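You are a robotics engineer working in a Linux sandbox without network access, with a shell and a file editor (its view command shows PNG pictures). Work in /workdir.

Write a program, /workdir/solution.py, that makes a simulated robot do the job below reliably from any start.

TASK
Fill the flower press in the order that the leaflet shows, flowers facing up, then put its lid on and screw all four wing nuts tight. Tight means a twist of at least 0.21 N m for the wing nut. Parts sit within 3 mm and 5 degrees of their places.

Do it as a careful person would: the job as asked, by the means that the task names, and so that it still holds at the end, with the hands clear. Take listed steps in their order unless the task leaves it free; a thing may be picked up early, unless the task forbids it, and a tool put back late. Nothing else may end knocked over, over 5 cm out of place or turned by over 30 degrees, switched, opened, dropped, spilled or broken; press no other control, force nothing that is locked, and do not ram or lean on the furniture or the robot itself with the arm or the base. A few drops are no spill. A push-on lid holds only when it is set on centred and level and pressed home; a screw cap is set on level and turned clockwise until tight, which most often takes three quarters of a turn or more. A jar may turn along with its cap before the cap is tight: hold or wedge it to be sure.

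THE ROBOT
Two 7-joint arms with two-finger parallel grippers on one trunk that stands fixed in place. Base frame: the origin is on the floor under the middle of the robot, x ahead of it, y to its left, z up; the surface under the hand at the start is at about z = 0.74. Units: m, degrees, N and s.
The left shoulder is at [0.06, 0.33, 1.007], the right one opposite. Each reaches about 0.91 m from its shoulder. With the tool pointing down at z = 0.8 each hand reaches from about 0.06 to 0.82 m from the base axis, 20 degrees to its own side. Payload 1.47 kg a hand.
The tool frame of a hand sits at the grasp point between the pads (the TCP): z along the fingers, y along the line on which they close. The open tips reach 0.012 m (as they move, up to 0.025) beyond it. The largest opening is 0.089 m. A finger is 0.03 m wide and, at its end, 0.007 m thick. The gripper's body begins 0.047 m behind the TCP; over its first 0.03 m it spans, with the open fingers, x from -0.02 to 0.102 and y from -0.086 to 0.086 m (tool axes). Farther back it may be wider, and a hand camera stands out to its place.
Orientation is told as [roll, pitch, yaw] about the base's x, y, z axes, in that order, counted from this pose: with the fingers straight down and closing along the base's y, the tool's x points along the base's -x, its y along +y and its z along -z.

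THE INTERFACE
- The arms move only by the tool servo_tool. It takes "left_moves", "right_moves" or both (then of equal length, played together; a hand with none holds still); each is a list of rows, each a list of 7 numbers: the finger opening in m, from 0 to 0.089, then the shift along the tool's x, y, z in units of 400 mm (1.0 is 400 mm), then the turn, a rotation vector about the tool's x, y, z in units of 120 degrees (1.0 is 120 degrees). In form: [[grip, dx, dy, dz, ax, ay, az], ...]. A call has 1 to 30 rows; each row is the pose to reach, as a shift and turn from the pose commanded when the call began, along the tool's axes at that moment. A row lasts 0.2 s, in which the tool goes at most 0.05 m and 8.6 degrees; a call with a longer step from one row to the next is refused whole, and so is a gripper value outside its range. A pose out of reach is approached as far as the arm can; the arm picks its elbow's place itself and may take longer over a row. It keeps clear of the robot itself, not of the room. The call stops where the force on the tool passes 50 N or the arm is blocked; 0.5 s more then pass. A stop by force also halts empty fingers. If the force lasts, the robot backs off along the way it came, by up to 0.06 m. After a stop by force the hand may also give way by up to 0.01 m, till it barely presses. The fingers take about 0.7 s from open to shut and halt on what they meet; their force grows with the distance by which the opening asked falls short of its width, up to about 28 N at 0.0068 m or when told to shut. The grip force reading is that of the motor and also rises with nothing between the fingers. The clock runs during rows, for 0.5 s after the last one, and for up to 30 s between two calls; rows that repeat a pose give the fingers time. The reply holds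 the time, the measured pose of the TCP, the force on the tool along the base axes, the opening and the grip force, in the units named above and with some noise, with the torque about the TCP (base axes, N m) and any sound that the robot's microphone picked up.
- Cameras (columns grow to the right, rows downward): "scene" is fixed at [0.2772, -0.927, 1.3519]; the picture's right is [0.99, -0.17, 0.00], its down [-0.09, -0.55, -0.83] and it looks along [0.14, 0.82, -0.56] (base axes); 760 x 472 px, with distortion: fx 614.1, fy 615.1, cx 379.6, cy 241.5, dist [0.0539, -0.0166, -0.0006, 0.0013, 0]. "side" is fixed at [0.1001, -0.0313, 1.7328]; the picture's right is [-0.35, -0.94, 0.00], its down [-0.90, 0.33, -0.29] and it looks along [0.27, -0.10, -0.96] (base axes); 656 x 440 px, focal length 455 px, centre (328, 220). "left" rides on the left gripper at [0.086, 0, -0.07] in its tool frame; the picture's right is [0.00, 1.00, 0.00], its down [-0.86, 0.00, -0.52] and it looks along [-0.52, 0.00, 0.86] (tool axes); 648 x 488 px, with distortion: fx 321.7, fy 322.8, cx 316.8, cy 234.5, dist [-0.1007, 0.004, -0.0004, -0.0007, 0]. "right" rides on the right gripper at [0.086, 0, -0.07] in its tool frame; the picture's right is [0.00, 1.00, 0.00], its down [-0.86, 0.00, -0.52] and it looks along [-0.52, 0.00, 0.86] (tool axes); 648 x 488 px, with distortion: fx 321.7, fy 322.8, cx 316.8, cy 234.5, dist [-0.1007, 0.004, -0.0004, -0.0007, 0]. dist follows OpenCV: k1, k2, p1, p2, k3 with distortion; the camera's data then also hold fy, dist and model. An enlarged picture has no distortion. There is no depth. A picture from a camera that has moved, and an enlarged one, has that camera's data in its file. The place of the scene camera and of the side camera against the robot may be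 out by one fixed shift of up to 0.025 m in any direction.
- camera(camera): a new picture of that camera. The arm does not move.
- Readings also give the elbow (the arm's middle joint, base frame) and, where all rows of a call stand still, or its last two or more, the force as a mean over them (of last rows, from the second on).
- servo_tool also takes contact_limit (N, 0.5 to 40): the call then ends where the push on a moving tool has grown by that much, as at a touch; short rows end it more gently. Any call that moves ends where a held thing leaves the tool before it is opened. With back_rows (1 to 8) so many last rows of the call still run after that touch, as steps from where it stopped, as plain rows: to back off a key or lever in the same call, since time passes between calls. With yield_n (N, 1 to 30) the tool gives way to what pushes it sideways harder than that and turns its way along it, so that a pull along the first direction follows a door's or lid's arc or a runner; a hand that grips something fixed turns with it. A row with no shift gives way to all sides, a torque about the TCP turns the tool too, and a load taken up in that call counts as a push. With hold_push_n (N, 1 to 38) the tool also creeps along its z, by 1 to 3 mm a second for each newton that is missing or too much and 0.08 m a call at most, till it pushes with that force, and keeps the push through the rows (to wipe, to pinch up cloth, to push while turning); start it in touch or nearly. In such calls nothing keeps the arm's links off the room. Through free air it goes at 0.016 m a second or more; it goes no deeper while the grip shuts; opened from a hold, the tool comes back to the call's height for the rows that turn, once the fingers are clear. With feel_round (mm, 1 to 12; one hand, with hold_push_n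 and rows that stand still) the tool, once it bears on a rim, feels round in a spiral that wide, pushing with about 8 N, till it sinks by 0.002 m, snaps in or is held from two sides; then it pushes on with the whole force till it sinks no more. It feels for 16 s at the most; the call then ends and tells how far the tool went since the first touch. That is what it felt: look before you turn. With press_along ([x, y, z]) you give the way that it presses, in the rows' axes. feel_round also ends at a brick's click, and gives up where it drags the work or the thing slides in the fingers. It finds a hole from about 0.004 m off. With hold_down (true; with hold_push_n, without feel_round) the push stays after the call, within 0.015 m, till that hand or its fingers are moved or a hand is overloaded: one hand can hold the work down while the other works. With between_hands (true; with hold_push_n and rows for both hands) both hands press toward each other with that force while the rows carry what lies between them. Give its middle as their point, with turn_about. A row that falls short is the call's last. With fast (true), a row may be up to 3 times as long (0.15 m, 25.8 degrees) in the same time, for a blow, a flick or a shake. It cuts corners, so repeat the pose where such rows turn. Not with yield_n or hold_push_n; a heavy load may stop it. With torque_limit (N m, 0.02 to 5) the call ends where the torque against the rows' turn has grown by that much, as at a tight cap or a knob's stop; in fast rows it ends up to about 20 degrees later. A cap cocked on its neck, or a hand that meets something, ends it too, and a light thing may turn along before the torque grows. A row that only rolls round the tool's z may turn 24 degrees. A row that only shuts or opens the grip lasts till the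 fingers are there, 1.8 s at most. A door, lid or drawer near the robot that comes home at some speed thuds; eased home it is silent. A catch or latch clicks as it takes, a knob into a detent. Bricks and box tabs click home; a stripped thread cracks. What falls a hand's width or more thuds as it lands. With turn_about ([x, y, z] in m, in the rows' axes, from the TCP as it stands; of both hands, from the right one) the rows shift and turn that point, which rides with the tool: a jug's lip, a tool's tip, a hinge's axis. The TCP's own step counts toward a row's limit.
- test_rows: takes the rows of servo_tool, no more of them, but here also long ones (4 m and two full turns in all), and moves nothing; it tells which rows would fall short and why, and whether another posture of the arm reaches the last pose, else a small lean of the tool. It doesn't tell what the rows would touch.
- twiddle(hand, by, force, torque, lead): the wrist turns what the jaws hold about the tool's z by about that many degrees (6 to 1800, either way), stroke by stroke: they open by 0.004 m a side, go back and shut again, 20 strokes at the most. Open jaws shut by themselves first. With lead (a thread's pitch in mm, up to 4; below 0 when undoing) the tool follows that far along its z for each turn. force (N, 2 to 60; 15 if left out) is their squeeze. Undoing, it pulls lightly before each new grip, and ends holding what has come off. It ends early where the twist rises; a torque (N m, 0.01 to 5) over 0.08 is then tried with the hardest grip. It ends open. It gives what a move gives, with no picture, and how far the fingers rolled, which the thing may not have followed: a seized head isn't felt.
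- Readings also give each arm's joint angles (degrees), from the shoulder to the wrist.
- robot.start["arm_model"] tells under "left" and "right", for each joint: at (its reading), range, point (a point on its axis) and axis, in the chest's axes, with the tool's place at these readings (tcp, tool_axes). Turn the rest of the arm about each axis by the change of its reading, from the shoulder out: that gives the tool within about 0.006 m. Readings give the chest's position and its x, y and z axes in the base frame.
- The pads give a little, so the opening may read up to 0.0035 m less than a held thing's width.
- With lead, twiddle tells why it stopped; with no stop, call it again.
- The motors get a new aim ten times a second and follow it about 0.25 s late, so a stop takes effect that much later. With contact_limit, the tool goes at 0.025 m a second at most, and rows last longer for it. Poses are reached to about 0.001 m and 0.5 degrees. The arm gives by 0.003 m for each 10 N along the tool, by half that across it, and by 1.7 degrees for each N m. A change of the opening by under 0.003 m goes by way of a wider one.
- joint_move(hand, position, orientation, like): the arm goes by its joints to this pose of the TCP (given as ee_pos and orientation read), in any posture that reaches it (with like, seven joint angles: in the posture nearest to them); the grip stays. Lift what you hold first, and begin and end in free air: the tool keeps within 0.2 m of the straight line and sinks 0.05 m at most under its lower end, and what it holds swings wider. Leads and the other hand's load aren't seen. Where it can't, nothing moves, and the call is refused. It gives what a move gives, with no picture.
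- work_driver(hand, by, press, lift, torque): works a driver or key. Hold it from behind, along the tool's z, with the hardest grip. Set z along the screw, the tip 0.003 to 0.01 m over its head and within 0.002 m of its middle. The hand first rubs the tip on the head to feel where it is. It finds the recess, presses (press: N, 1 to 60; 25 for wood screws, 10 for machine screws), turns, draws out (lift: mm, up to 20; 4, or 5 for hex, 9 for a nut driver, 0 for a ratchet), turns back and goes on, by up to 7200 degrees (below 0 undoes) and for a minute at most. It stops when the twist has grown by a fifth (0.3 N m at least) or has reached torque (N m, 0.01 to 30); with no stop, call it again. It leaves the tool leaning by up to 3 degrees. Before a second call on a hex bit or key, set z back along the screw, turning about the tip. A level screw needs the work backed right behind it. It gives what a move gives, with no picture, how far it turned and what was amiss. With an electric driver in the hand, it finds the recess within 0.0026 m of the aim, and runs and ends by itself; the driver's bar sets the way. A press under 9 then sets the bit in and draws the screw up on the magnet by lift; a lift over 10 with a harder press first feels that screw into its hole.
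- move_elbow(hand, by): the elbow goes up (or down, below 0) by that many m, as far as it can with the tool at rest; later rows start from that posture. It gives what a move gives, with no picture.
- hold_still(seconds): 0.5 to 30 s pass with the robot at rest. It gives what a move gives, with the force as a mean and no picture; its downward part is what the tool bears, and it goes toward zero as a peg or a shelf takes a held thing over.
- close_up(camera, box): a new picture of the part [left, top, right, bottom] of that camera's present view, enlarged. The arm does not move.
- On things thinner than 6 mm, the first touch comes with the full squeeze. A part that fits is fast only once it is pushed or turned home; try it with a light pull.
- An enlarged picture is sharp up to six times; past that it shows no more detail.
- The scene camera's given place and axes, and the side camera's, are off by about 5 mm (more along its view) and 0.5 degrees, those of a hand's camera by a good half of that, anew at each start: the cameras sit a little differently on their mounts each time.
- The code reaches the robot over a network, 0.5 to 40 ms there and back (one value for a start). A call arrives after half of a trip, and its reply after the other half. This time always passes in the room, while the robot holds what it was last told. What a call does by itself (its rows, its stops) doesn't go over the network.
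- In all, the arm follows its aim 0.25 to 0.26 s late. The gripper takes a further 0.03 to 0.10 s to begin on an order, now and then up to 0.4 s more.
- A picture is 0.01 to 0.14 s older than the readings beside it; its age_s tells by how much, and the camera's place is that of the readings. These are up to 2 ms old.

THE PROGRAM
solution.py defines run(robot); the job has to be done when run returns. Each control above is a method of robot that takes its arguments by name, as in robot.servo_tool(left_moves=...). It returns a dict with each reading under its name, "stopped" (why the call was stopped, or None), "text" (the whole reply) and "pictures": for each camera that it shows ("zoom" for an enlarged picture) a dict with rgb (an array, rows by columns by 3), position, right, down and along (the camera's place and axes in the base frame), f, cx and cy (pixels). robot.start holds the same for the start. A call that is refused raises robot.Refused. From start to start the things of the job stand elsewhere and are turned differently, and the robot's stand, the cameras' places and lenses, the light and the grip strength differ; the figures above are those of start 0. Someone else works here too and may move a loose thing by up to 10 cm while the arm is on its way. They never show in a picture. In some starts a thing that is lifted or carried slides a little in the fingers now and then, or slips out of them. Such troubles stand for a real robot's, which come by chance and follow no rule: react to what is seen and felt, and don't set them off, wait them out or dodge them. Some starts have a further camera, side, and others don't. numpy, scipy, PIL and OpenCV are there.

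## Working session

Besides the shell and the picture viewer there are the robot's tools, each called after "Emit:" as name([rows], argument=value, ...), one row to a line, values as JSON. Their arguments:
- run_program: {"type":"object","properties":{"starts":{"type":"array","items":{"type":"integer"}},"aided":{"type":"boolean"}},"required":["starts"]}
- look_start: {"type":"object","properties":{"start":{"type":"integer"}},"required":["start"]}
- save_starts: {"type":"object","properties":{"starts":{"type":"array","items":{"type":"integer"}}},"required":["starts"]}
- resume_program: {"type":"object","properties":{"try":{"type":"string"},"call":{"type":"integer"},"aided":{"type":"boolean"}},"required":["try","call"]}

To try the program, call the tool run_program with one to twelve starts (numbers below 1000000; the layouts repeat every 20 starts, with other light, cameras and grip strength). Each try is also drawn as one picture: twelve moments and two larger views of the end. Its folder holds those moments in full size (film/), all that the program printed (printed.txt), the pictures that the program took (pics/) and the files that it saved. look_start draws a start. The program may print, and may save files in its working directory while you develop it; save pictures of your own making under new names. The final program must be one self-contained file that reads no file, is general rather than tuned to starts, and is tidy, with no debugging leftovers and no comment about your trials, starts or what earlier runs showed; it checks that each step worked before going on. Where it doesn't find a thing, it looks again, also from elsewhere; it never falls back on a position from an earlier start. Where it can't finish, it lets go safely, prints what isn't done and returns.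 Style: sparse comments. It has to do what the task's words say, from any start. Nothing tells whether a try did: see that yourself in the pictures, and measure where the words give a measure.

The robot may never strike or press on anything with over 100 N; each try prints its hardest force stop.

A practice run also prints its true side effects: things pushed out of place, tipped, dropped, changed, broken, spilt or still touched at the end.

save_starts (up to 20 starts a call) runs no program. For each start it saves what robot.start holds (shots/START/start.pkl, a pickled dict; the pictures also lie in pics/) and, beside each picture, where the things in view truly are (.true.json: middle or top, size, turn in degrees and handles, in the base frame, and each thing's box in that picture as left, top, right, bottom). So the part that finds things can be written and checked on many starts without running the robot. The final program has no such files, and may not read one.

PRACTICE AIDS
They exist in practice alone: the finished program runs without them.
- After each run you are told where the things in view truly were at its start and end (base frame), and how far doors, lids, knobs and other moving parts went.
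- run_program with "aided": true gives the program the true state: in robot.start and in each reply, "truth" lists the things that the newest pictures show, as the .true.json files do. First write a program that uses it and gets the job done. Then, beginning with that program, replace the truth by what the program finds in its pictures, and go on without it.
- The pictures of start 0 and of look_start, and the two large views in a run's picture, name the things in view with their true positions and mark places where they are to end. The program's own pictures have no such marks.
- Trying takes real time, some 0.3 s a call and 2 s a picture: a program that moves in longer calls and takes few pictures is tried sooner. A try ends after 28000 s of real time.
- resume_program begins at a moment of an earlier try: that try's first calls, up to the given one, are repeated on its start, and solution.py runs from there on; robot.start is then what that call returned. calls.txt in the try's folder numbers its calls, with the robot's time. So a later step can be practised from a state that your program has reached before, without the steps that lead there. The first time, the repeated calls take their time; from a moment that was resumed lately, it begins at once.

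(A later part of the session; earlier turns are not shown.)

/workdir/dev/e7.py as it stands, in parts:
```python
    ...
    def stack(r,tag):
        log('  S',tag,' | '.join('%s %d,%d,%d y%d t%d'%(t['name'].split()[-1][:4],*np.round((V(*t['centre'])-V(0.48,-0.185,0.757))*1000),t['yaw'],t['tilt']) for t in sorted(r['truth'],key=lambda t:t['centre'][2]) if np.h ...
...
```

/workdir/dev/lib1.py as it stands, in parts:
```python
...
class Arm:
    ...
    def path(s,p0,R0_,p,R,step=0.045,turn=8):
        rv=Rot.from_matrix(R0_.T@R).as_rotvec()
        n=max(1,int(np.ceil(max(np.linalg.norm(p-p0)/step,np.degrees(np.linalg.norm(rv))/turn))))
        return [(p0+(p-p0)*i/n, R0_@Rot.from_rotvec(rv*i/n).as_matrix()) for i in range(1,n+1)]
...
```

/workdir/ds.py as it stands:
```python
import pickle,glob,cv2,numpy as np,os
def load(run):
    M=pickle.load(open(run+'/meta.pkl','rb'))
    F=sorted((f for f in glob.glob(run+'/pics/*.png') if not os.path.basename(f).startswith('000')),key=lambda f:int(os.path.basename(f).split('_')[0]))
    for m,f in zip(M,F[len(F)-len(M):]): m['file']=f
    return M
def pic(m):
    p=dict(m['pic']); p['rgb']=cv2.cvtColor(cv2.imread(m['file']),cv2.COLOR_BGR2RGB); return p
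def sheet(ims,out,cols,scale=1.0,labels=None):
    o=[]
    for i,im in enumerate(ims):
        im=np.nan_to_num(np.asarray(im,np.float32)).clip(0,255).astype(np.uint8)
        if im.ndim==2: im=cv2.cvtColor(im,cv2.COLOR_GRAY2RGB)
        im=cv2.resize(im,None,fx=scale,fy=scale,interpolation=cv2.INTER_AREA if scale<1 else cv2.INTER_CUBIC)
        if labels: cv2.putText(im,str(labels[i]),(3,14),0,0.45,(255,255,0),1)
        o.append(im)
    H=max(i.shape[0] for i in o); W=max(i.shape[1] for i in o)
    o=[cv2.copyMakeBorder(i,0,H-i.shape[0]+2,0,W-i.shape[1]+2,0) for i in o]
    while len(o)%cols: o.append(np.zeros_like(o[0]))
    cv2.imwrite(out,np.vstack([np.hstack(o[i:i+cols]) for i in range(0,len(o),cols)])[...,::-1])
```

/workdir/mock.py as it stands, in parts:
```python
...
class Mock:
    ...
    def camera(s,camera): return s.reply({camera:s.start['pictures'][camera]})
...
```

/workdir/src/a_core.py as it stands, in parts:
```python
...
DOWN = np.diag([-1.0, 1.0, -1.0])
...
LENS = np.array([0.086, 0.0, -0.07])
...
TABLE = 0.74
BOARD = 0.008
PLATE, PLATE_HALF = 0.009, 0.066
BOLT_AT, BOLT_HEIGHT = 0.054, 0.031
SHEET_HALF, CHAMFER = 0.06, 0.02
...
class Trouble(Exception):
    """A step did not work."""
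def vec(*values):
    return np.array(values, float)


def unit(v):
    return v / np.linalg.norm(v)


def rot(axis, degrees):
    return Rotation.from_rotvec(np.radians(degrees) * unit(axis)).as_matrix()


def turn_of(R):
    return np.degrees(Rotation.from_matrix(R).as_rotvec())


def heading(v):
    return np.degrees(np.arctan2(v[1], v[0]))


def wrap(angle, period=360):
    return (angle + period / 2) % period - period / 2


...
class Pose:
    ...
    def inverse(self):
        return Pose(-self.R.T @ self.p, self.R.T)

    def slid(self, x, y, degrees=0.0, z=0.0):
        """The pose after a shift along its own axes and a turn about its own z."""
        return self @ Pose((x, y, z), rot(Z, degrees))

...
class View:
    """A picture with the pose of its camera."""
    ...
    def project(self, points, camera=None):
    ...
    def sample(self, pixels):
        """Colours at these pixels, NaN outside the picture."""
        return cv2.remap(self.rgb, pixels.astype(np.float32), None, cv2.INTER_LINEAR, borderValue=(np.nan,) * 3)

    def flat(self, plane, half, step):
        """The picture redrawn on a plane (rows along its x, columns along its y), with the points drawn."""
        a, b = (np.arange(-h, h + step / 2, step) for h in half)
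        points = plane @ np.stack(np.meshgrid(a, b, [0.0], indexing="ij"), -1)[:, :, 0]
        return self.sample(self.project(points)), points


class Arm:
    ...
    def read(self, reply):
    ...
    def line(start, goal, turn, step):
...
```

View /workdir/v/a.png

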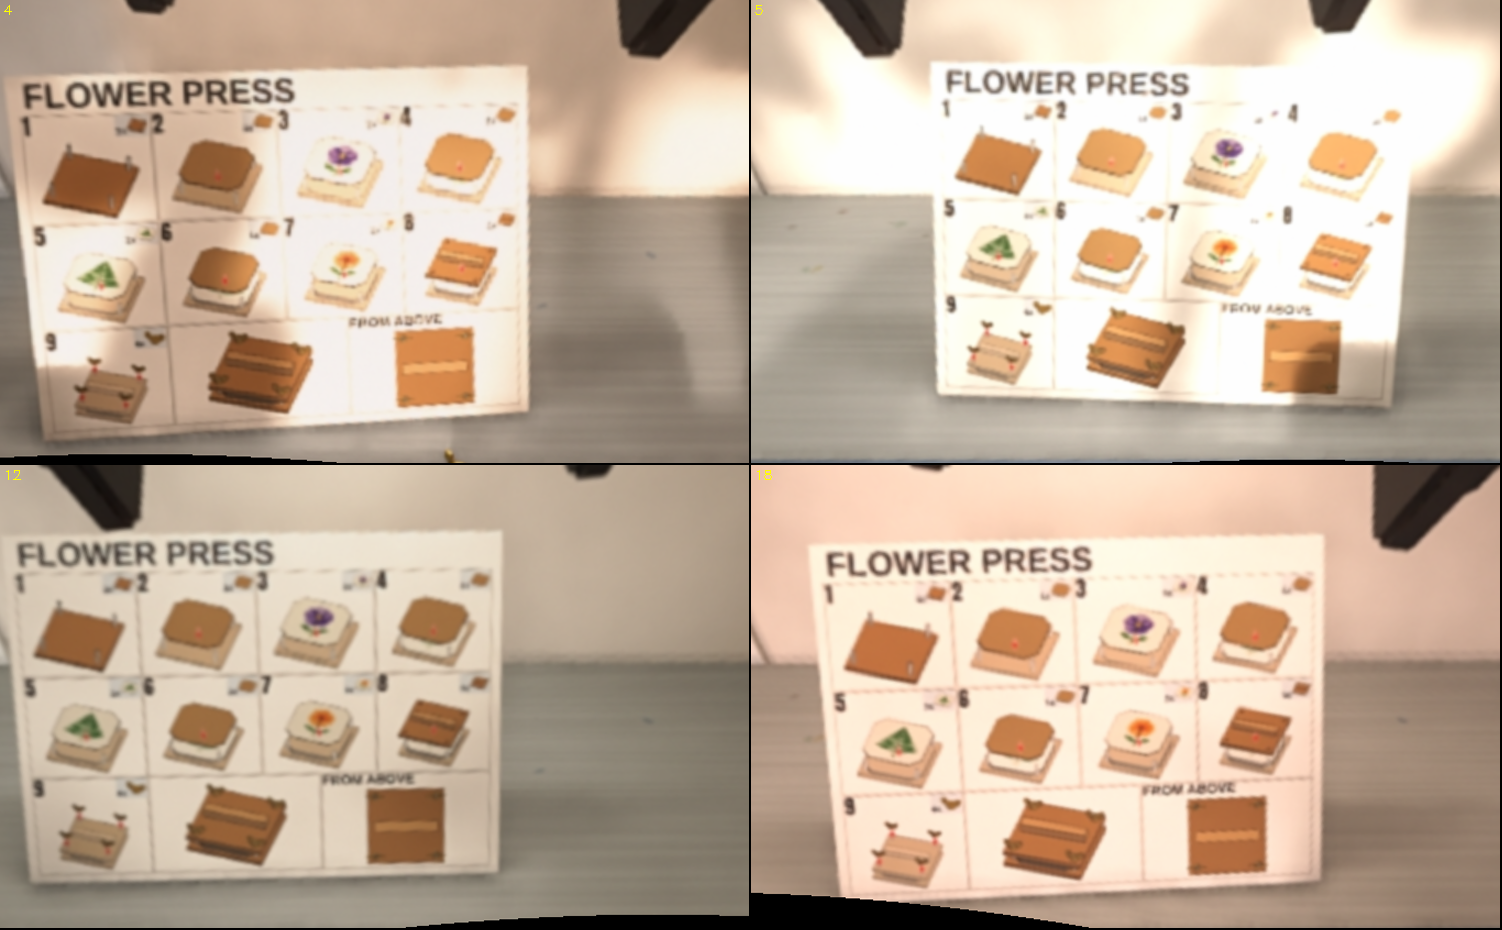

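```bash
cd /workdir
cat > src/b_vision.py <<'E'


def outline(corners, z=0.0, piece=0.01, closed=True):
    """A counter-clockwise outline as short pieces: both ends and a point 1 m out from the middle."""
    points = [vec(x, y, z) for x, y in corners]
    pieces = []
    for a, b in zip(points, points[1:] + points[:1] * closed):
        marks = np.linspace(a, b, max(1, round(np.linalg.norm(b - a) / piece)) + 1)
        pieces += [(p, q, (p + q) / 2 + unit(np.cross(b - a, Z))) for p, q in zip(marks, marks[1:])]
    return np.array(pieces)


def all_round(shape):
    return np.concatenate([shape @ rot(Z, 90 * k).T for k in range(4)])


def circle(x, y, radius, count=8):
    return [(x + radius * np.cos(a), y + radius * np.sin(a)) for a in np.arange(count) * 2 * np.pi / count]


def split(shape):
    middle = shape[:, :2].mean(1)
    return middle, shape[:, 2] - middle


FLAT = SHEET_HALF - CHAMFER
SHEET = all_round(outline([(SHEET_HALF, -FLAT), (SHEET_HALF, FLAT), (FLAT, SHEET_HALF)], closed=False))
STANDING = Pose((0, 0, SHEET_HALF), rot(Y, -90))
SIDES = all_round(outline([(PLATE_HALF, -0.035), (PLATE_HALF, 0.035)], closed=False))
STOPS = all_round(outline([(0.074, 0.045), (0.074, 0.074), (0.045, 0.074)], closed=False))
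RIM = all_round(outline([(PLATE_HALF, -0.06), (PLATE_HALF, 0.06)], closed=False))
HOLES = all_round(outline(circle(BOLT_AT, BOLT_AT, 0.0044)[::-1]))
BAR = outline([(0.009, -0.055), (0.009, 0.055), (-0.009, 0.055), (-0.009, -0.055)], 0.016)
FLOWERS = {"pansy": vec(0, -1, 1), "fern": vec(-1, 1, 0), "marigold": vec(1, 0, -1)}


def warmth(rgb):
    return (rgb[..., 0] - rgb[..., 2]) / (rgb[..., 0] + rgb[..., 2] + 20)


def wood_edge(inner, outer):
    return np.clip((warmth(inner) - warmth(outer)) / 0.3, -1, 1)


def any_edge(inner, outer):
    change = np.linalg.norm(inner - outer, axis=-1) / (np.linalg.norm(inner + outer, axis=-1) + 40)
    return change / (change + 0.03)


def scan(view, pose, shape, spread, step, edge, count=1):
    """The best (score, pose) pairs on a grid of shifts and turns, by the contrast across an outline."""
    middle, normal = split(shape)
    probes = np.stack([middle - 0.8 * step * normal, middle + 0.8 * step * normal])
    xs, ys, turns = (np.linspace(-s, s, 2 * int(np.ceil(s / d)) + 1)
                     for s, d in zip(spread, (step, step, np.degrees(step / 0.06))))
    scores = np.zeros((len(xs), len(ys), len(turns)))
    for (i, x), (k, turn) in itertools.product(enumerate(xs), enumerate(turns)):
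        points = (pose.slid(x, 0, turn) @ probes)[:, None] + ys[:, None, None] * pose.R[:, 1]
        inner, outer = map(view.sample, view.project(points))
        scores[i, :, k] = np.nan_to_num(edge(inner, outer)).mean(1)
    found = []
    for _ in range(count):
        i, j, k = np.unravel_index(scores.argmax(), scores.shape)
        found.append((scores[i, j, k], pose.slid(xs[i], ys[j], turns[k])))
        scores[np.hypot(xs[:, None] - xs[i], ys - ys[j]) < 0.04] = -1
    return found


def trace(view, shape, reach):
    """Where the sharpest edge crosses each piece: which pieces have one, its pixel, its normal in m per pixel."""
    middle, normal = split(shape)
    across = np.linspace(-reach, reach, 41)
    along = np.linspace(shape[:, 0], shape[:, 1], 9)[1:-1]
    strips = view.project(along[:, :, None] + across[:, None] * normal[:, None])
    slope = np.linalg.norm(np.gradient(np.mean([view.sample(s) for s in strips], 0), axis=1), axis=-1)
    slope = ndimage.gaussian_filter1d(np.nan_to_num(slope), 1.5, axis=1)
    peak = slope.argmax(1)
    near = np.abs(np.arange(41) - peak[:, None]) <= 6
    weight = np.maximum(slope - 0.7 * slope.max(1, keepdims=True), 0) * near + 1e-9
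    seen = (peak > 2) & (peak < 38) & (slope.max(1) > 1.5 * np.median(slope, 1)) & (slope.min(1) > 0)
    spot = middle + normal * (weight @ across / weight.sum(1))[:, None]
    tangent = view.project(shape[:, 1]) - view.project(shape[:, 0])
    side = tangent[:, ::-1] * (1, -1) / np.linalg.norm(tangent, axis=1, keepdims=True)
    scale = np.linalg.norm(spot - view.camera.p, axis=1, keepdims=True) / view.focal[0]
    return seen, view.project(spot)[seen], (side * scale)[seen]


def refine(view, pose, shape, reach):
    """The pose that lays an outline on the picture's edges, and the share of the outline that agrees."""
    for width in (reach, 0.6 * reach):
        seen, pixels, normals = trace(view, pose @ shape, width)
        if seen.sum() < 8:
            return pose, 0.0
        middle = split(shape)[0][seen]

        def misses(d):
            return 1000 * ((view.project(pose.slid(d[0] / 1000, d[1] / 1000, d[2]) @ middle) - pixels) * normals).sum(1)

        fit = least_squares(misses, np.zeros(3), loss="cauchy", f_scale=0.2)
        pose = pose.slid(fit.x[0] / 1000, fit.x[1] / 1000, fit.x[2])
    return pose, (np.abs(fit.fun) < 250 * reach).sum() / len(shape)


def locate(view, guess, shape, shift, turn, step=0.001, edge=any_edge):
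    pose = scan(view, guess, shape, (shift, shift, turn), step, edge)[0][1]
    return refine(view, pose, shape, 0.001 + step)


def find_base(view):
    """The pose of the top of the press's base, known by the stops at its corners."""
    area = Pose((0.52, -0.05, TABLE + BOARD + PLATE))
    shape = np.concatenate([SIDES, STOPS])
    rough = [pose for _, pose in scan(view, area, shape[::2], (0.25, 0.4, 45), 0.005, wood_edge, 4)]
    score, pose = max((scan(view, pose, shape, (0.006, 0.006, 5), 0.002, wood_edge)[0] for pose in rough),
                      key=lambda found: found[0])
    return pose if score > 0.5 else None


def far_sides(view, base):
    """The top edges of the base that stand against the board in this view."""
    middle, normal = split(SIDES)
    return SIDES[((base.inverse() @ view.camera.p - middle) * normal).sum(1) < 0]


def calibrate(views, base):
    """The error of a hand camera's mount and the pose of the base, from views of the base."""
    def unpack(d):
        mount = Pose(d[:3] / 1000, Rotation.from_rotvec(d[3:6], degrees=True).as_matrix())
        return mount, base.slid(d[6] / 1000, d[7] / 1000, d[8], d[9] / 1000), vec(1 + d[10] / 66, 1 + d[10] / 66, 1)

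    def misses(d):
        mount, pose, size = unpack(d)
        parts = [((view.project(pose @ (middle * size), view.given @ mount) - pixels) * normals).sum(1)
                 for view, (middle, pixels, normals) in zip(views, edges)]
        return np.concatenate([1000 * np.concatenate(parts), 0.1 * d / (2, 2, 2, 0.2, 0.2, 0.2, 20, 20, 20, 2, 0.3)])

    shape = np.concatenate([SIDES, STOPS])
    poses = [scan(view, base, shape, (0.014, 0.014, 4), 0.001, wood_edge)[0][1] for view in views]
    d = np.zeros(11)
    for reach, loss in ((0.003, "soft_l1"), (0.0015, "cauchy")):
        edges = []
        for view, pose in zip(views, poses):
            sides = far_sides(view, pose)
            seen, pixels, normals = trace(view, pose @ sides, reach)
            edges.append((split(sides)[0][seen], pixels, normals))
        fit = least_squares(misses, d, loss=loss, f_scale=0.2)
        d = fit.x
        mount, pose, _ = unpack(d)
        poses = [pose] * len(views)
        for view in views:
            view.camera = view.given @ mount
    if (np.abs(fit.fun[:-11]) < 0.4).sum() < 12 * len(views):
        raise Trouble("the base of the press is not seen clearly")
    return mount, pose
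E
cat > tv.py <<'E'
import sys,time,glob; sys.path.insert(0,'/workdir')
from ds import *
src=open('/workdir/src/a_core.py').read()+open('/workdir/src/b_vision.py').read()
exec(compile(src,'src','exec'))
np.set_printoptions(precision=2,suppress=True,linewidth=200)
RUNS=['/workdir/runs/013_start8']+['/workdir/runs/014_start%d'%s for s in (1,4,5,6,7,12,15,18,19)]
def truth(M):
    T={}
    for m in M:
        for t in m['reply']['truth']: T[(t['name'],tuple(t['centre']))]=t
    return list(T.values())
def base_of(M):
    C=np.array([t for t in truth(M) if 'base' in t['name']][0]['centre']); C[2]=0.757; return C
def draw(V,shape,col=(255,0,255),im=None):
    im=V.rgb.copy() if im is None else im
    for a,b in V.project(shape[:,:2]): cv2.line(im,tuple(int(v*16) for v in a),tuple(int(v*16) for v in b),col,1,cv2.LINE_8,4)
    return im
E
cat > tv1.py <<'E'
from tv import *
cal={}
for r in RUNS:
    M=load(r); C=base_of(M); t=time.time()
    b=find_base(View(pic(M[1]))); o=[r[-7:],'%.1fs'%(time.time()-t),(b.p-C)[:2]*1000,round(b.yaw,1)]
    for n in ('right','left'):
        Vs=[View(pic(m)) for m in M if m['tag']=='cal' and m['cam']==n]
        mount,p=calibrate(Vs,b); cal[r,n]=(mount.p,mount.R); o+=['|',(p.p-C)*1000,round(p.yaw,2),mount.p*1000,turn_of(mount.R)]
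    print(*o)
pickle.dump(cal,open('/workdir/cal.pkl','wb'))
E
python3 tv1.py
```

```text
_start8 4.8s [-2. -3.] 0.0 | [ 0.33  0.11 -0.36] -1.61 [-0.56 -1.62 -5.37] [-0.29 -0.12  1.88] | [-0.49  0.12 -1.26] 0.38 [ 0.84 -3.18  4.31] [ 0.13 -0.14 -0.57]
_start1 4.9s [-7. -3.] 0.0 | [-0.62 -0.11 -0.28] 0.05 [ 2.35 -0.1  -0.93] [-0.18 -0.16 -0.01] | [-0.32 -0.17 -0.74] 1.76 [ 0.32 -0.59 -2.49] [-0.21 -0.19 -1.86]
_start4 4.5s [-7. -2.] 0.0 | [-0.06  0.21  0.61] -0.16 [0.14 0.79 1.94] [-0.1   0.09  0.46] | [-0.51  0.58 -0.92] 0.27 [ 0.22 -2.83 -1.98] [-0.24  0.11  0.04]
_start5 3.0s [0. 2.] 0.0 | [ 0.42 -0.31  0.1 ] -0.17 [-0.5   0.88 -6.17] [-0.06 -0.35  0.06] | [-0.55 -0.68 -1.2 ] 1.61 [ 1.45 -0.48  0.75] [-0.21  0.03 -1.73]
_start6 3.7s [-2.  0.] 0.0 | [ 0.53 -0.09  0.07] -1.13 [-1.97  1.5  -1.91] [ 0.19 -0.28  1.35] | [-0.4  -0.43 -0.9 ] -0.15 [ 5.39 -0.37 -3.09] [-0.49 -0.4   0.05]
_start7 3.3s [-2. -2.] 0.0 | [-0.01  0.16 -0.83] -0.34 [-2.08  0.1  -1.5 ] [0.01 0.11 0.53] | [-0.48 -0.29 -3.33] -0.34 [-3.22 -2.05  8.83] [-0.19  0.    0.15]
start12 4.1s [-5.  0.] 0.0 | [-0.33 -0.18 -0.12] 0.13 [-1.4  -0.68 -2.33] [-0.4  -0.01  0.15] | [-0.41  0.66 -0.15] 0.25 [ 1.91 -0.75 -4.13] [-0.11  0.14 -0.03]Traceback (most recent call last):
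  File "/workdir/tv1.py", line 5, in <module>
    b=find_base(View(pic(M[1]))); o=[r[-7:],'%.1fs'%(time.time()-t),(b.p-C)[:2]*1000,round(b.yaw,1)]
                                                                     ^^^
AttributeError: 'NoneType' object has no attribute 'p'
```

```bash
cd /workdir && python3 - <<'E'
s=open('src/b_vision.py').read()
s=s.replace('''        return np.concatenate([1000 * np.concatenate(parts), 0.1 * d / (2, 2, 2, 0.2, 0.2, 0.2, 20, 20, 20, 2, 0.3)])
''','''        miss = 1000 * np.concatenate(parts)
        doubt = d / (2, 2, 2, 0.2, 0.2, 0.2, 20, 20, 20, 2, 0.3)
        return np.concatenate([miss / (1 + (miss / outlier) ** 2) ** 0.4, 0.25 * doubt])
''')
s=s.replace('''for reach, loss in ((0.003, "soft_l1"), (0.0015, "cauchy")):''','''for reach, outlier in ((0.003, 3.0), (0.0015, 0.4)):''').replace("least_squares(misses, d, loss=loss, f_scale=0.2)","least_squares(misses, d)")
s=s.replace("< 0.4).sum() < 12","< 0.3).sum() < 12")
s=s.replace("    return pose if score > 0.5 else None","    print('score %.2f'%score,end=' ')\n    return pose if score > 0.3 else None")
s=s.replace("    return mount, pose\n","    print('n',len(fit.fun),'rms %.2f size %.2f'%(np.sqrt(np.mean(fit.fun[:-11]**2)),d[10]),end=' ')\n    return mount, pose\n")
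open('src/b_vision.py','w').write(s)
E
python3 tv1.py
```

```text
score 0.65 n 102 rms 0.14 size -0.31 n 95 rms 0.06 size -0.06 _start8 2.9s [-2. -3.] 0.0 | [ 0.48 -0.09 -0.57] 0.03 [ 0.73 -1.59 -4.28] [-0.23 -0.03  0.22] | [-0.45  0.19 -0.94] -0.06 [ 0.61 -2.65  3.34] [ 0.2  -0.19 -0.14]
score 0.52 n 102 rms 0.12 size -0.25 n 102 rms 0.13 size -0.35 _start1 4.3s [-7. -3.] 0.0 | [-0.64 -0.08 -0.28] 0.05 [ 2.12  0.09 -1.24] [-0.16 -0.13 -0.  ] | [-0.22 -0.11 -0.86] 0.08 [-0.7  -0.39 -3.1 ] [-0.18 -0.32 -0.19]
score 0.57 n 102 rms 0.06 size -0.10 n 96 rms 0.06 size -0.27 _start4 5.3s [-7. -2.] 0.0 | [-0.04  0.18  0.58] 0.18 [0.34 0.87 1.54] [-0.1   0.12  0.13] | [-0.53  0.59 -0.85] 0.29 [ 0.28 -2.48 -2.35] [-0.2   0.1   0.02]
score 0.74 n 102 rms 0.07 size -0.36 n 102 rms 0.13 size -0.21 _start5 5.0s [0. 2.] 0.0 | [ 0.41 -0.31  0.09] -0.09 [-0.58  0.78 -5.52] [-0.06 -0.32 -0.01] | [-0.39 -0.5  -1.42] 0.05 [0.34 0.09 0.77] [-0.09 -0.09 -0.17]
score 0.61 n 102 rms 0.12 size -0.38 n 101 rms 0.10 size -0.03 _start6 4.4s [-2.  0.] 0.0 | [ 0.6  -0.18  0.05] -0.03 [-1.3   1.32 -1.85] [ 0.17 -0.18  0.27] | [-0.4  -0.43 -0.86] -0.11 [ 5.07 -0.3  -2.55] [-0.46 -0.33  0.02]
score 0.63 n 95 rms 0.07 size -0.04 n 95 rms 0.08 size 0.12 _start7 3.6s [-2. -2.] 0.0 | [ 0.03  0.11 -0.77] 0.06 [-1.69  0.12 -1.18] [0.02 0.12 0.12] | [-0.44 -0.24 -2.32] -0.27 [-2.88 -0.76  6.66] [-0.01 -0.07  0.05]
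score 0.63 n 102 rms 0.07 size -0.10 n 81 rms 0.05 size 0.06 start12 3.1s [-5.  0.] 0.0 | [-0.33 -0.2  -0.08] 0.26 [-1.31 -0.53 -2.08] [-0.36  0.    0.02] | [-0.41  0.66 -0.11] 0.21 [ 1.85 -0.87 -3.28] [-0.11  0.14  0.02]
score 0.50 n 95 rms 0.08 size -0.53 n 102 rms 0.13 size -0.17 start15 3.0s [ 5. -3.] 0.0 | [0.16 0.16 1.1 ] 0.03 [-1.81 -3.04 -6.4 ] [ 0.16  0.14 -0.04] | [ 0.03 -0.47 -0.8 ] 0.24 [-0.63  3.15 -1.9 ] [ 0.42  0.19 -0.19]
score 0.56 n 102 rms 0.07 size -0.26 n 95 rms 0.07 size -0.40 start18 3.0s [-7.  0.] 0.0 | [-0.9   0.06 -0.14] 0.19 [ 0.08  0.69 -2.36] [-0.18  0.06  0.11] | [-0.42  0.5  -0.58] -0.22 [ 3.1  -3.09 -2.09] [-0.03  0.11 -0.08]
score 0.59 n 102 rms 0.08 size -0.29 n 100 rms 0.07 size -0.09 start19 2.8s [-3. -3.] 0.0 | [-0.1   0.35 -0.38] 0.23 [ 0.51 -0.13 -2.97] [-0.01  0.25 -0.11] | [-0.45  0.81 -0.35] 0.22 [-0.03  2.79  3.37] [-0.16  0.06 -0.13]
```

```bash
cd /workdir && sed -i "/print('score/d; /print('n',len/d" src/b_vision.py && sed -i 's/doubt = d \/ (2, 2, 2, 0.2, 0.2, 0.2, 20, 20, 20, 2, 0.3)/doubt = d \/ (2, 2, 3, 0.2, 0.2, 0.2, 20, 20, 20, 0.2, 0.3)/' src/b_vision.py && cat > tv1.py <<'E'
from tv import *
cal={}; E=[];B=[]
for r in RUNS:
    M=load(r); C=base_of(M); t=time.time()
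    b=Pose(C+vec(0.003,-0.002,0)); o=[r[-7:]]
    for n in ('right','left'):
        Vs=[View(pic(m)) for m in M if m['tag']=='cal' and m['cam']==n]
        bias=np.mean([np.array(m['pic']['position'])-m['reply'][n+'_ee_pos']-Rotation.from_euler('xyz',m['reply'][n+'_orientation'],degrees=True).as_matrix()@DOWN@LENS for m in M if m['cam']==n],0)
        mount,p=calibrate(Vs,b); cal[r,n]=(mount.p,mount.R); o+=['|',(p.p-C)*1000,round(p.yaw,2),'bias',bias*1000,'mz %.1f'%(mount.p[2]*1000)]
        E.append((p.p-C)*1000); B.append(bias*1000)
    print(*o)
E,B=np.array(E),np.array(B); print(E.mean(0),E.std(0),B.std(0),(E-B).std(0),(E+B).std(0))
pickle.dump(cal,open('/workdir/cal.pkl','wb'))
E
python3 tv1.py
```

```text
_start8 | [ 0.35 -0.03 -0.1 ] -0.0 bias [ 0.2  -0.3   0.41] mz -4.9 | [-0.45  0.25 -0.22] -0.09 bias [-0.33 -0.32 -0.3 ] mz 3.2
_start1 | [-0.66 -0.09 -0.15] 0.05 bias [-0.42  0.53  0.52] mz -1.3 | [-0.29 -0.07 -0.43] 0.1 bias [ 0.33  0.32 -0.29] mz -3.3
_start4 | [0.   0.19 0.31] 0.19 bias [ 0.32 -0.53  0.62] mz 1.7 | [-0.54  0.66 -0.19] 0.29 bias [-0.37 -0.38 -0.36] mz -3.0
_start5 | [ 0.42 -0.3   0.05] -0.1 bias [0.68 0.05 0.6 ] mz -6.0 | [-0.55 -0.31 -0.36] 0.03 bias [-0.15 -0.7  -0.38] mz 0.3
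_start6 | [ 0.6  -0.17  0.03] -0.03 bias [ 0.65 -0.07  0.68] mz -2.0 | [-0.46 -0.41 -0.42] -0.1 bias [-0.12 -0.62 -0.47] mz -2.7
_start7 | [ 0.07  0.06 -0.07] 0.07 bias [ 0.62 -0.16  0.59] mz -1.7 | [-0.54 -0.22 -0.23] -0.15 bias [-0.2  -0.72 -0.36] mz 5.9
start12 | [-0.34 -0.2  -0.05] 0.26 bias [-0.58 -0.34  0.55] mz -2.2 | [-0.41  0.67  0.01] 0.21 bias [-0.2   0.29 -0.3 ] mz -3.7
start15 | [ 0.43 -0.    0.06] 0.15 bias [0.48 0.14 0.46] mz -6.8 | [-0.03 -0.42 -0.41] 0.23 bias [ 0.12 -0.46 -0.34] mz -1.9
start18 | [-0.91  0.06 -0.08] 0.19 bias [-0.53  0.27  0.59] mz -2.5 | [-0.43  0.57 -0.06] -0.21 bias [-0.    0.38 -0.3 ] mz -2.6
start19 | [-0.12  0.34 -0.2 ] 0.22 bias [-0.18 -0.47  0.46] mz -3.2 | [-0.47  0.82 -0.2 ] 0.22 bias [-0.5   0.06 -0.25] mz 3.7
[-0.22  0.07 -0.14] [0.4  0.37 0.18] [0.4  0.38 0.45] [0.22 0.43 0.35] [0.77 0.61 0.59]
```

```bash
cd /workdir
cat >> src/b_vision.py <<'E'


def read_leaflet(view, base):
    """The flowers in the order of the leaflet's steps."""
    slant = base @ Pose((0.29, 0, 0.116), rot(Y, -54) @ rot(Z, 180))
    page, _ = view.flat(slant, (0.19, 0.33), 0.002)
    page = np.nan_to_num(page)
    spots = {}
    for name, tint in FLOWERS.items():
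        colour = cv2.GaussianBlur((page @ tint).astype(np.float32), (0, 0), 2.5)
        around = [ndimage.shift(colour, step, order=1, mode="nearest") for step in circle(0, 0, 11)[1:]]
        light = [ndimage.shift(page.min(2), step, order=1) for step in circle(0, 0, 11)]
        bloom = (colour - np.max(around, 0)) * (np.median(light, 0) > 90)
        spots[name] = np.unravel_index(bloom.argmax(), bloom.shape)
        rival = np.hypot(*(np.indices(bloom.shape).T - spots[name]).T) > 15
        if bloom.max() < max(20, 1.3 * bloom[rival].max()):
            return None
    if min(np.hypot(*np.subtract(a, b)) for a, b in itertools.combinations(spots.values(), 2)) < 30:
        return None
    top = min(row for row, _ in spots.values())
    return sorted(spots, key=lambda name: (round((spots[name][0] - top) / 45), spots[name][1]))


def kind_of(view, sheet):
    """"card" or the name of the flower on a sheet's upper face."""
    face, _ = view.flat(sheet, (0.05, 0.05), 0.002)
    middle, border = face[8:-8, 8:-8].reshape(-1, 3), face[10:-10, [0, 1, -2, -1]].reshape(-1, 3)
    paper = np.nanmedian(border, 0)
    if warmth(paper) > 0.27:
        return "card"
    tinted = np.nan_to_num(middle / paper)
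    tinted /= tinted.sum(1, keepdims=True) + 0.3
    shares = {name: np.mean(tinted @ tint > 0.1) for name, tint in FLOWERS.items()}
    shares["marigold"] = np.mean((tinted @ FLOWERS["marigold"] > 0.15) & (tinted @ FLOWERS["fern"] < -0.05))
    name = max(shares, key=lambda name: shares[name] * (0.5 if name == "fern" else 1))
    return name if shares[name] > 0.06 else None


def find_sheets(view, area, spread):
    """The sheets that stand on edge in this area of the board: (kind, pose of the sheet)."""
    shape, sheets = STANDING @ SHEET, []
    for _, rough in scan(view, area, shape, spread, 0.003, any_edge, 6):
        foot, agreed = locate(view, rough, shape, 0.004, 4)
        kind = kind_of(view, foot @ STANDING) if agreed > 0.55 else None
        if kind and all(np.linalg.norm((foot @ STANDING).p - other.p) > 0.04 for _, other in sheets):
            sheets.append((kind, foot @ STANDING))
    return sheets


def find_lid(view, area, spread, base):
    """The pose of the lid's top, its y along the bar."""
    for _, rough in scan(view, area, RIM[::2], (*spread, 45), 0.005, wood_edge, 3):
        rough = scan(view, rough, RIM, (0.008, 0.008, 6), 0.002, wood_edge)[0][1]
        score, lid = scan(view, rough, HOLES, (0.008, 0.008, 3), 0.001, dark_edge)[0]
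        lid, agreed = refine(view, lid, HOLES, 0.002)
        if score > 0.2 and agreed > 0.5 and np.linalg.norm(lid.p - base.p) > 0.1:
            ways = [lid.slid(0, 0, turn) for turn in (0, 90)]
            return max(ways, key=lambda way: scan(view, way, BAR, (0.002, 0.002, 0), 0.001, any_edge)[0][0])
    return None


WING = vec((6, 1), (14, 8), (15, 10), (15, 14.8), (13.7, 16.6), (10.4, 17), (8, 15.5), (5.3, 8)) / 1000
NUT = [np.array([(x, y, z) for x, y in circle(0, 0, 0.0063, 16) for z in (0, 0.0076)]),
       *(np.array([(side * u, y, v) for u, v in WING for y in (-0.0014, 0.0014)]) for side in (1, -1))]
NUT_MIDDLE = vec(0, 0, 0.008)


def brass(view):
    warm = np.clip((warmth(view.rgb) - 0.2) / 0.14, 0, 1)
    glint = view.rgb[..., 0] > max(240, np.median(view.rgb[..., 0]) + 50)
    return cv2.resize(np.maximum(warm, glint), None, fx=0.5, fy=0.5, interpolation=cv2.INTER_AREA)


def silhouette(view, parts, size):
    image = np.zeros(size, np.uint8)
    for part in parts:
        pixels = np.clip((view.project(part) - 0.5) * 8, -1e5, 1e5).astype(np.int32)
        cv2.fillConvexPoly(image, cv2.convexHull(pixels), 255, cv2.LINE_AA, 4)
    return image.astype(np.float32) / 255


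def nut_match(views, masks, pose):
    """From 0 to 1, how well the brass in the pictures fills a nut's shape and ends at its border."""
    total = 0.0
    for view, mask in zip(views, masks):
        inside = silhouette(view, [pose @ part for part in NUT], mask.shape)
        border = cv2.dilate(inside, np.ones((13, 13))) - inside
        total += (inside * mask).sum() / (inside.sum() + (border * mask).sum() + 1)
    return total / len(views)


def fit_nut(views, middle):
    """The pose of a nut (origin under the hub, x along the wings) that lies near this point, and the match."""
    def pose_of(d):
        R = rot(Z, 5 * d[3]) @ rot(X, 5 * d[4]) @ rot(Y, 5 * d[5])
        return Pose(middle + d[:3] / 1000 - R @ NUT_MIDDLE, R)

    def improve(d, size, rounds):
        corners = d + size * np.vstack([np.zeros(6), np.eye(6)])
        fit = minimize(lambda d: -nut_match(views, masks, pose_of(d)), d, method="Nelder-Mead",
                       options={"initial_simplex": corners, "maxfev": rounds, "xatol": 0.05})
        return fit.fun, fit.x

    masks = [brass(view) for view in views]
    results = []
    for tilt, span in ((0, 180), (105, 360)):
        guesses = [vec(0, 0, 0, yaw / 5, tilt / 5, 0) for yaw in range(0, span, 10)]
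        guesses.sort(key=lambda d: -nut_match(views, masks, pose_of(d)))
        results += [improve(d, 2.5, 250) for d in guesses[:2]]
    cost, d = improve(min(results, key=lambda result: result[0])[1], 0.8, 400)
    return pose_of(d), -cost


def blobs(view, plane, half, step):
    """Middles and areas of the patches of wood or brass on a plane."""
    image, points = view.flat(plane, half, step)
    warm = cv2.morphologyEx((warmth(image) > 0.27).astype(np.uint8), cv2.MORPH_CLOSE, np.ones((5, 5)))
    labels, count = ndimage.label(ndimage.binary_fill_holes(warm))
    return [(points[labels == k].mean(0), (labels == k).sum() * step ** 2) for k in range(1, count + 1)]
E
python3 - <<'E'
s=open('/workdir/src/b_vision.py').read()
s=s.replace('''def any_edge(''','''def dark_edge(inner, outer):
    return (inner[..., 0] - outer[..., 0]) / (inner[..., 0] + outer[..., 0] + 20)


def any_edge(''')
open('/workdir/src/b_vision.py','w').write(s)
E
cat >> tv.py <<'E'
CAL=pickle.load(open('/workdir/cal.pkl','rb')) if os.path.exists('/workdir/cal.pkl') else {}
def view(r,m): return View(pic(m),Pose(*CAL[r,m['cam']]))
E
cat > tv2.py <<'E'
from tv import *
for r in RUNS:
    M=load(r); C=base_of(M); b=Pose(C); T=truth(M); t=time.time(); o=[r[-7:]]
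    g=lambda t:[m for m in M if m['tag']==t]
    o+=[''.join(n[0] for n in read_leaflet(view(r,g('leaf')[0]),b) or '?')]
    for m in g('sheets'):
        s=1 if m['cam']=='left' else -1
        for k,p in find_sheets(view(r,m),b.slid(0,s*0.26,0,-PLATE),(0.15,0.15,0)):
            tt=min((x for x in T if x['tilt']>80),key=lambda x:np.linalg.norm(p.p-x['centre']))
            o+=[k[:4]+('' if k in tt['name'] else '!!!'),'%.0f,%.0f,%.0f'%(*(p.p-tt['centre'])[:2]*1000,heading(-p.R[:,2]))]
    tt=[x for x in T if 'lid' in x['name']][0]
    for m in g('over')[1:]+g('lid'):
        l=find_lid(view(r,m),b.slid(0,0.2),(0.15,0.2),b)
        o+=['| lid']+([None] if l is None else ['%.1f,%.1f,%.1f'%(*(l.p-tt['centre'])[:2]*1000,wrap(l.yaw-90-tt['yaw'],180))])
    print(*o,'%.0fs'%(time.time()-t))
E
python3 tv2.py
```

```text
_start8 pfm | lid None | lid None 4s
_start1 ? | lid None | lid None 5s
_start4 ? | lid None | lid None 4s
_start5 ? | lid None | lid None 4s
_start6 ? | lid None | lid None 5s
_start7 pfm | lid None | lid None 4s
start12 pfm | lid None | lid None 5s
start15 ? | lid None | lid None 5s
start18 pfm | lid None | lid None 4s
start19 pfm | lid None | lid None 4s
```

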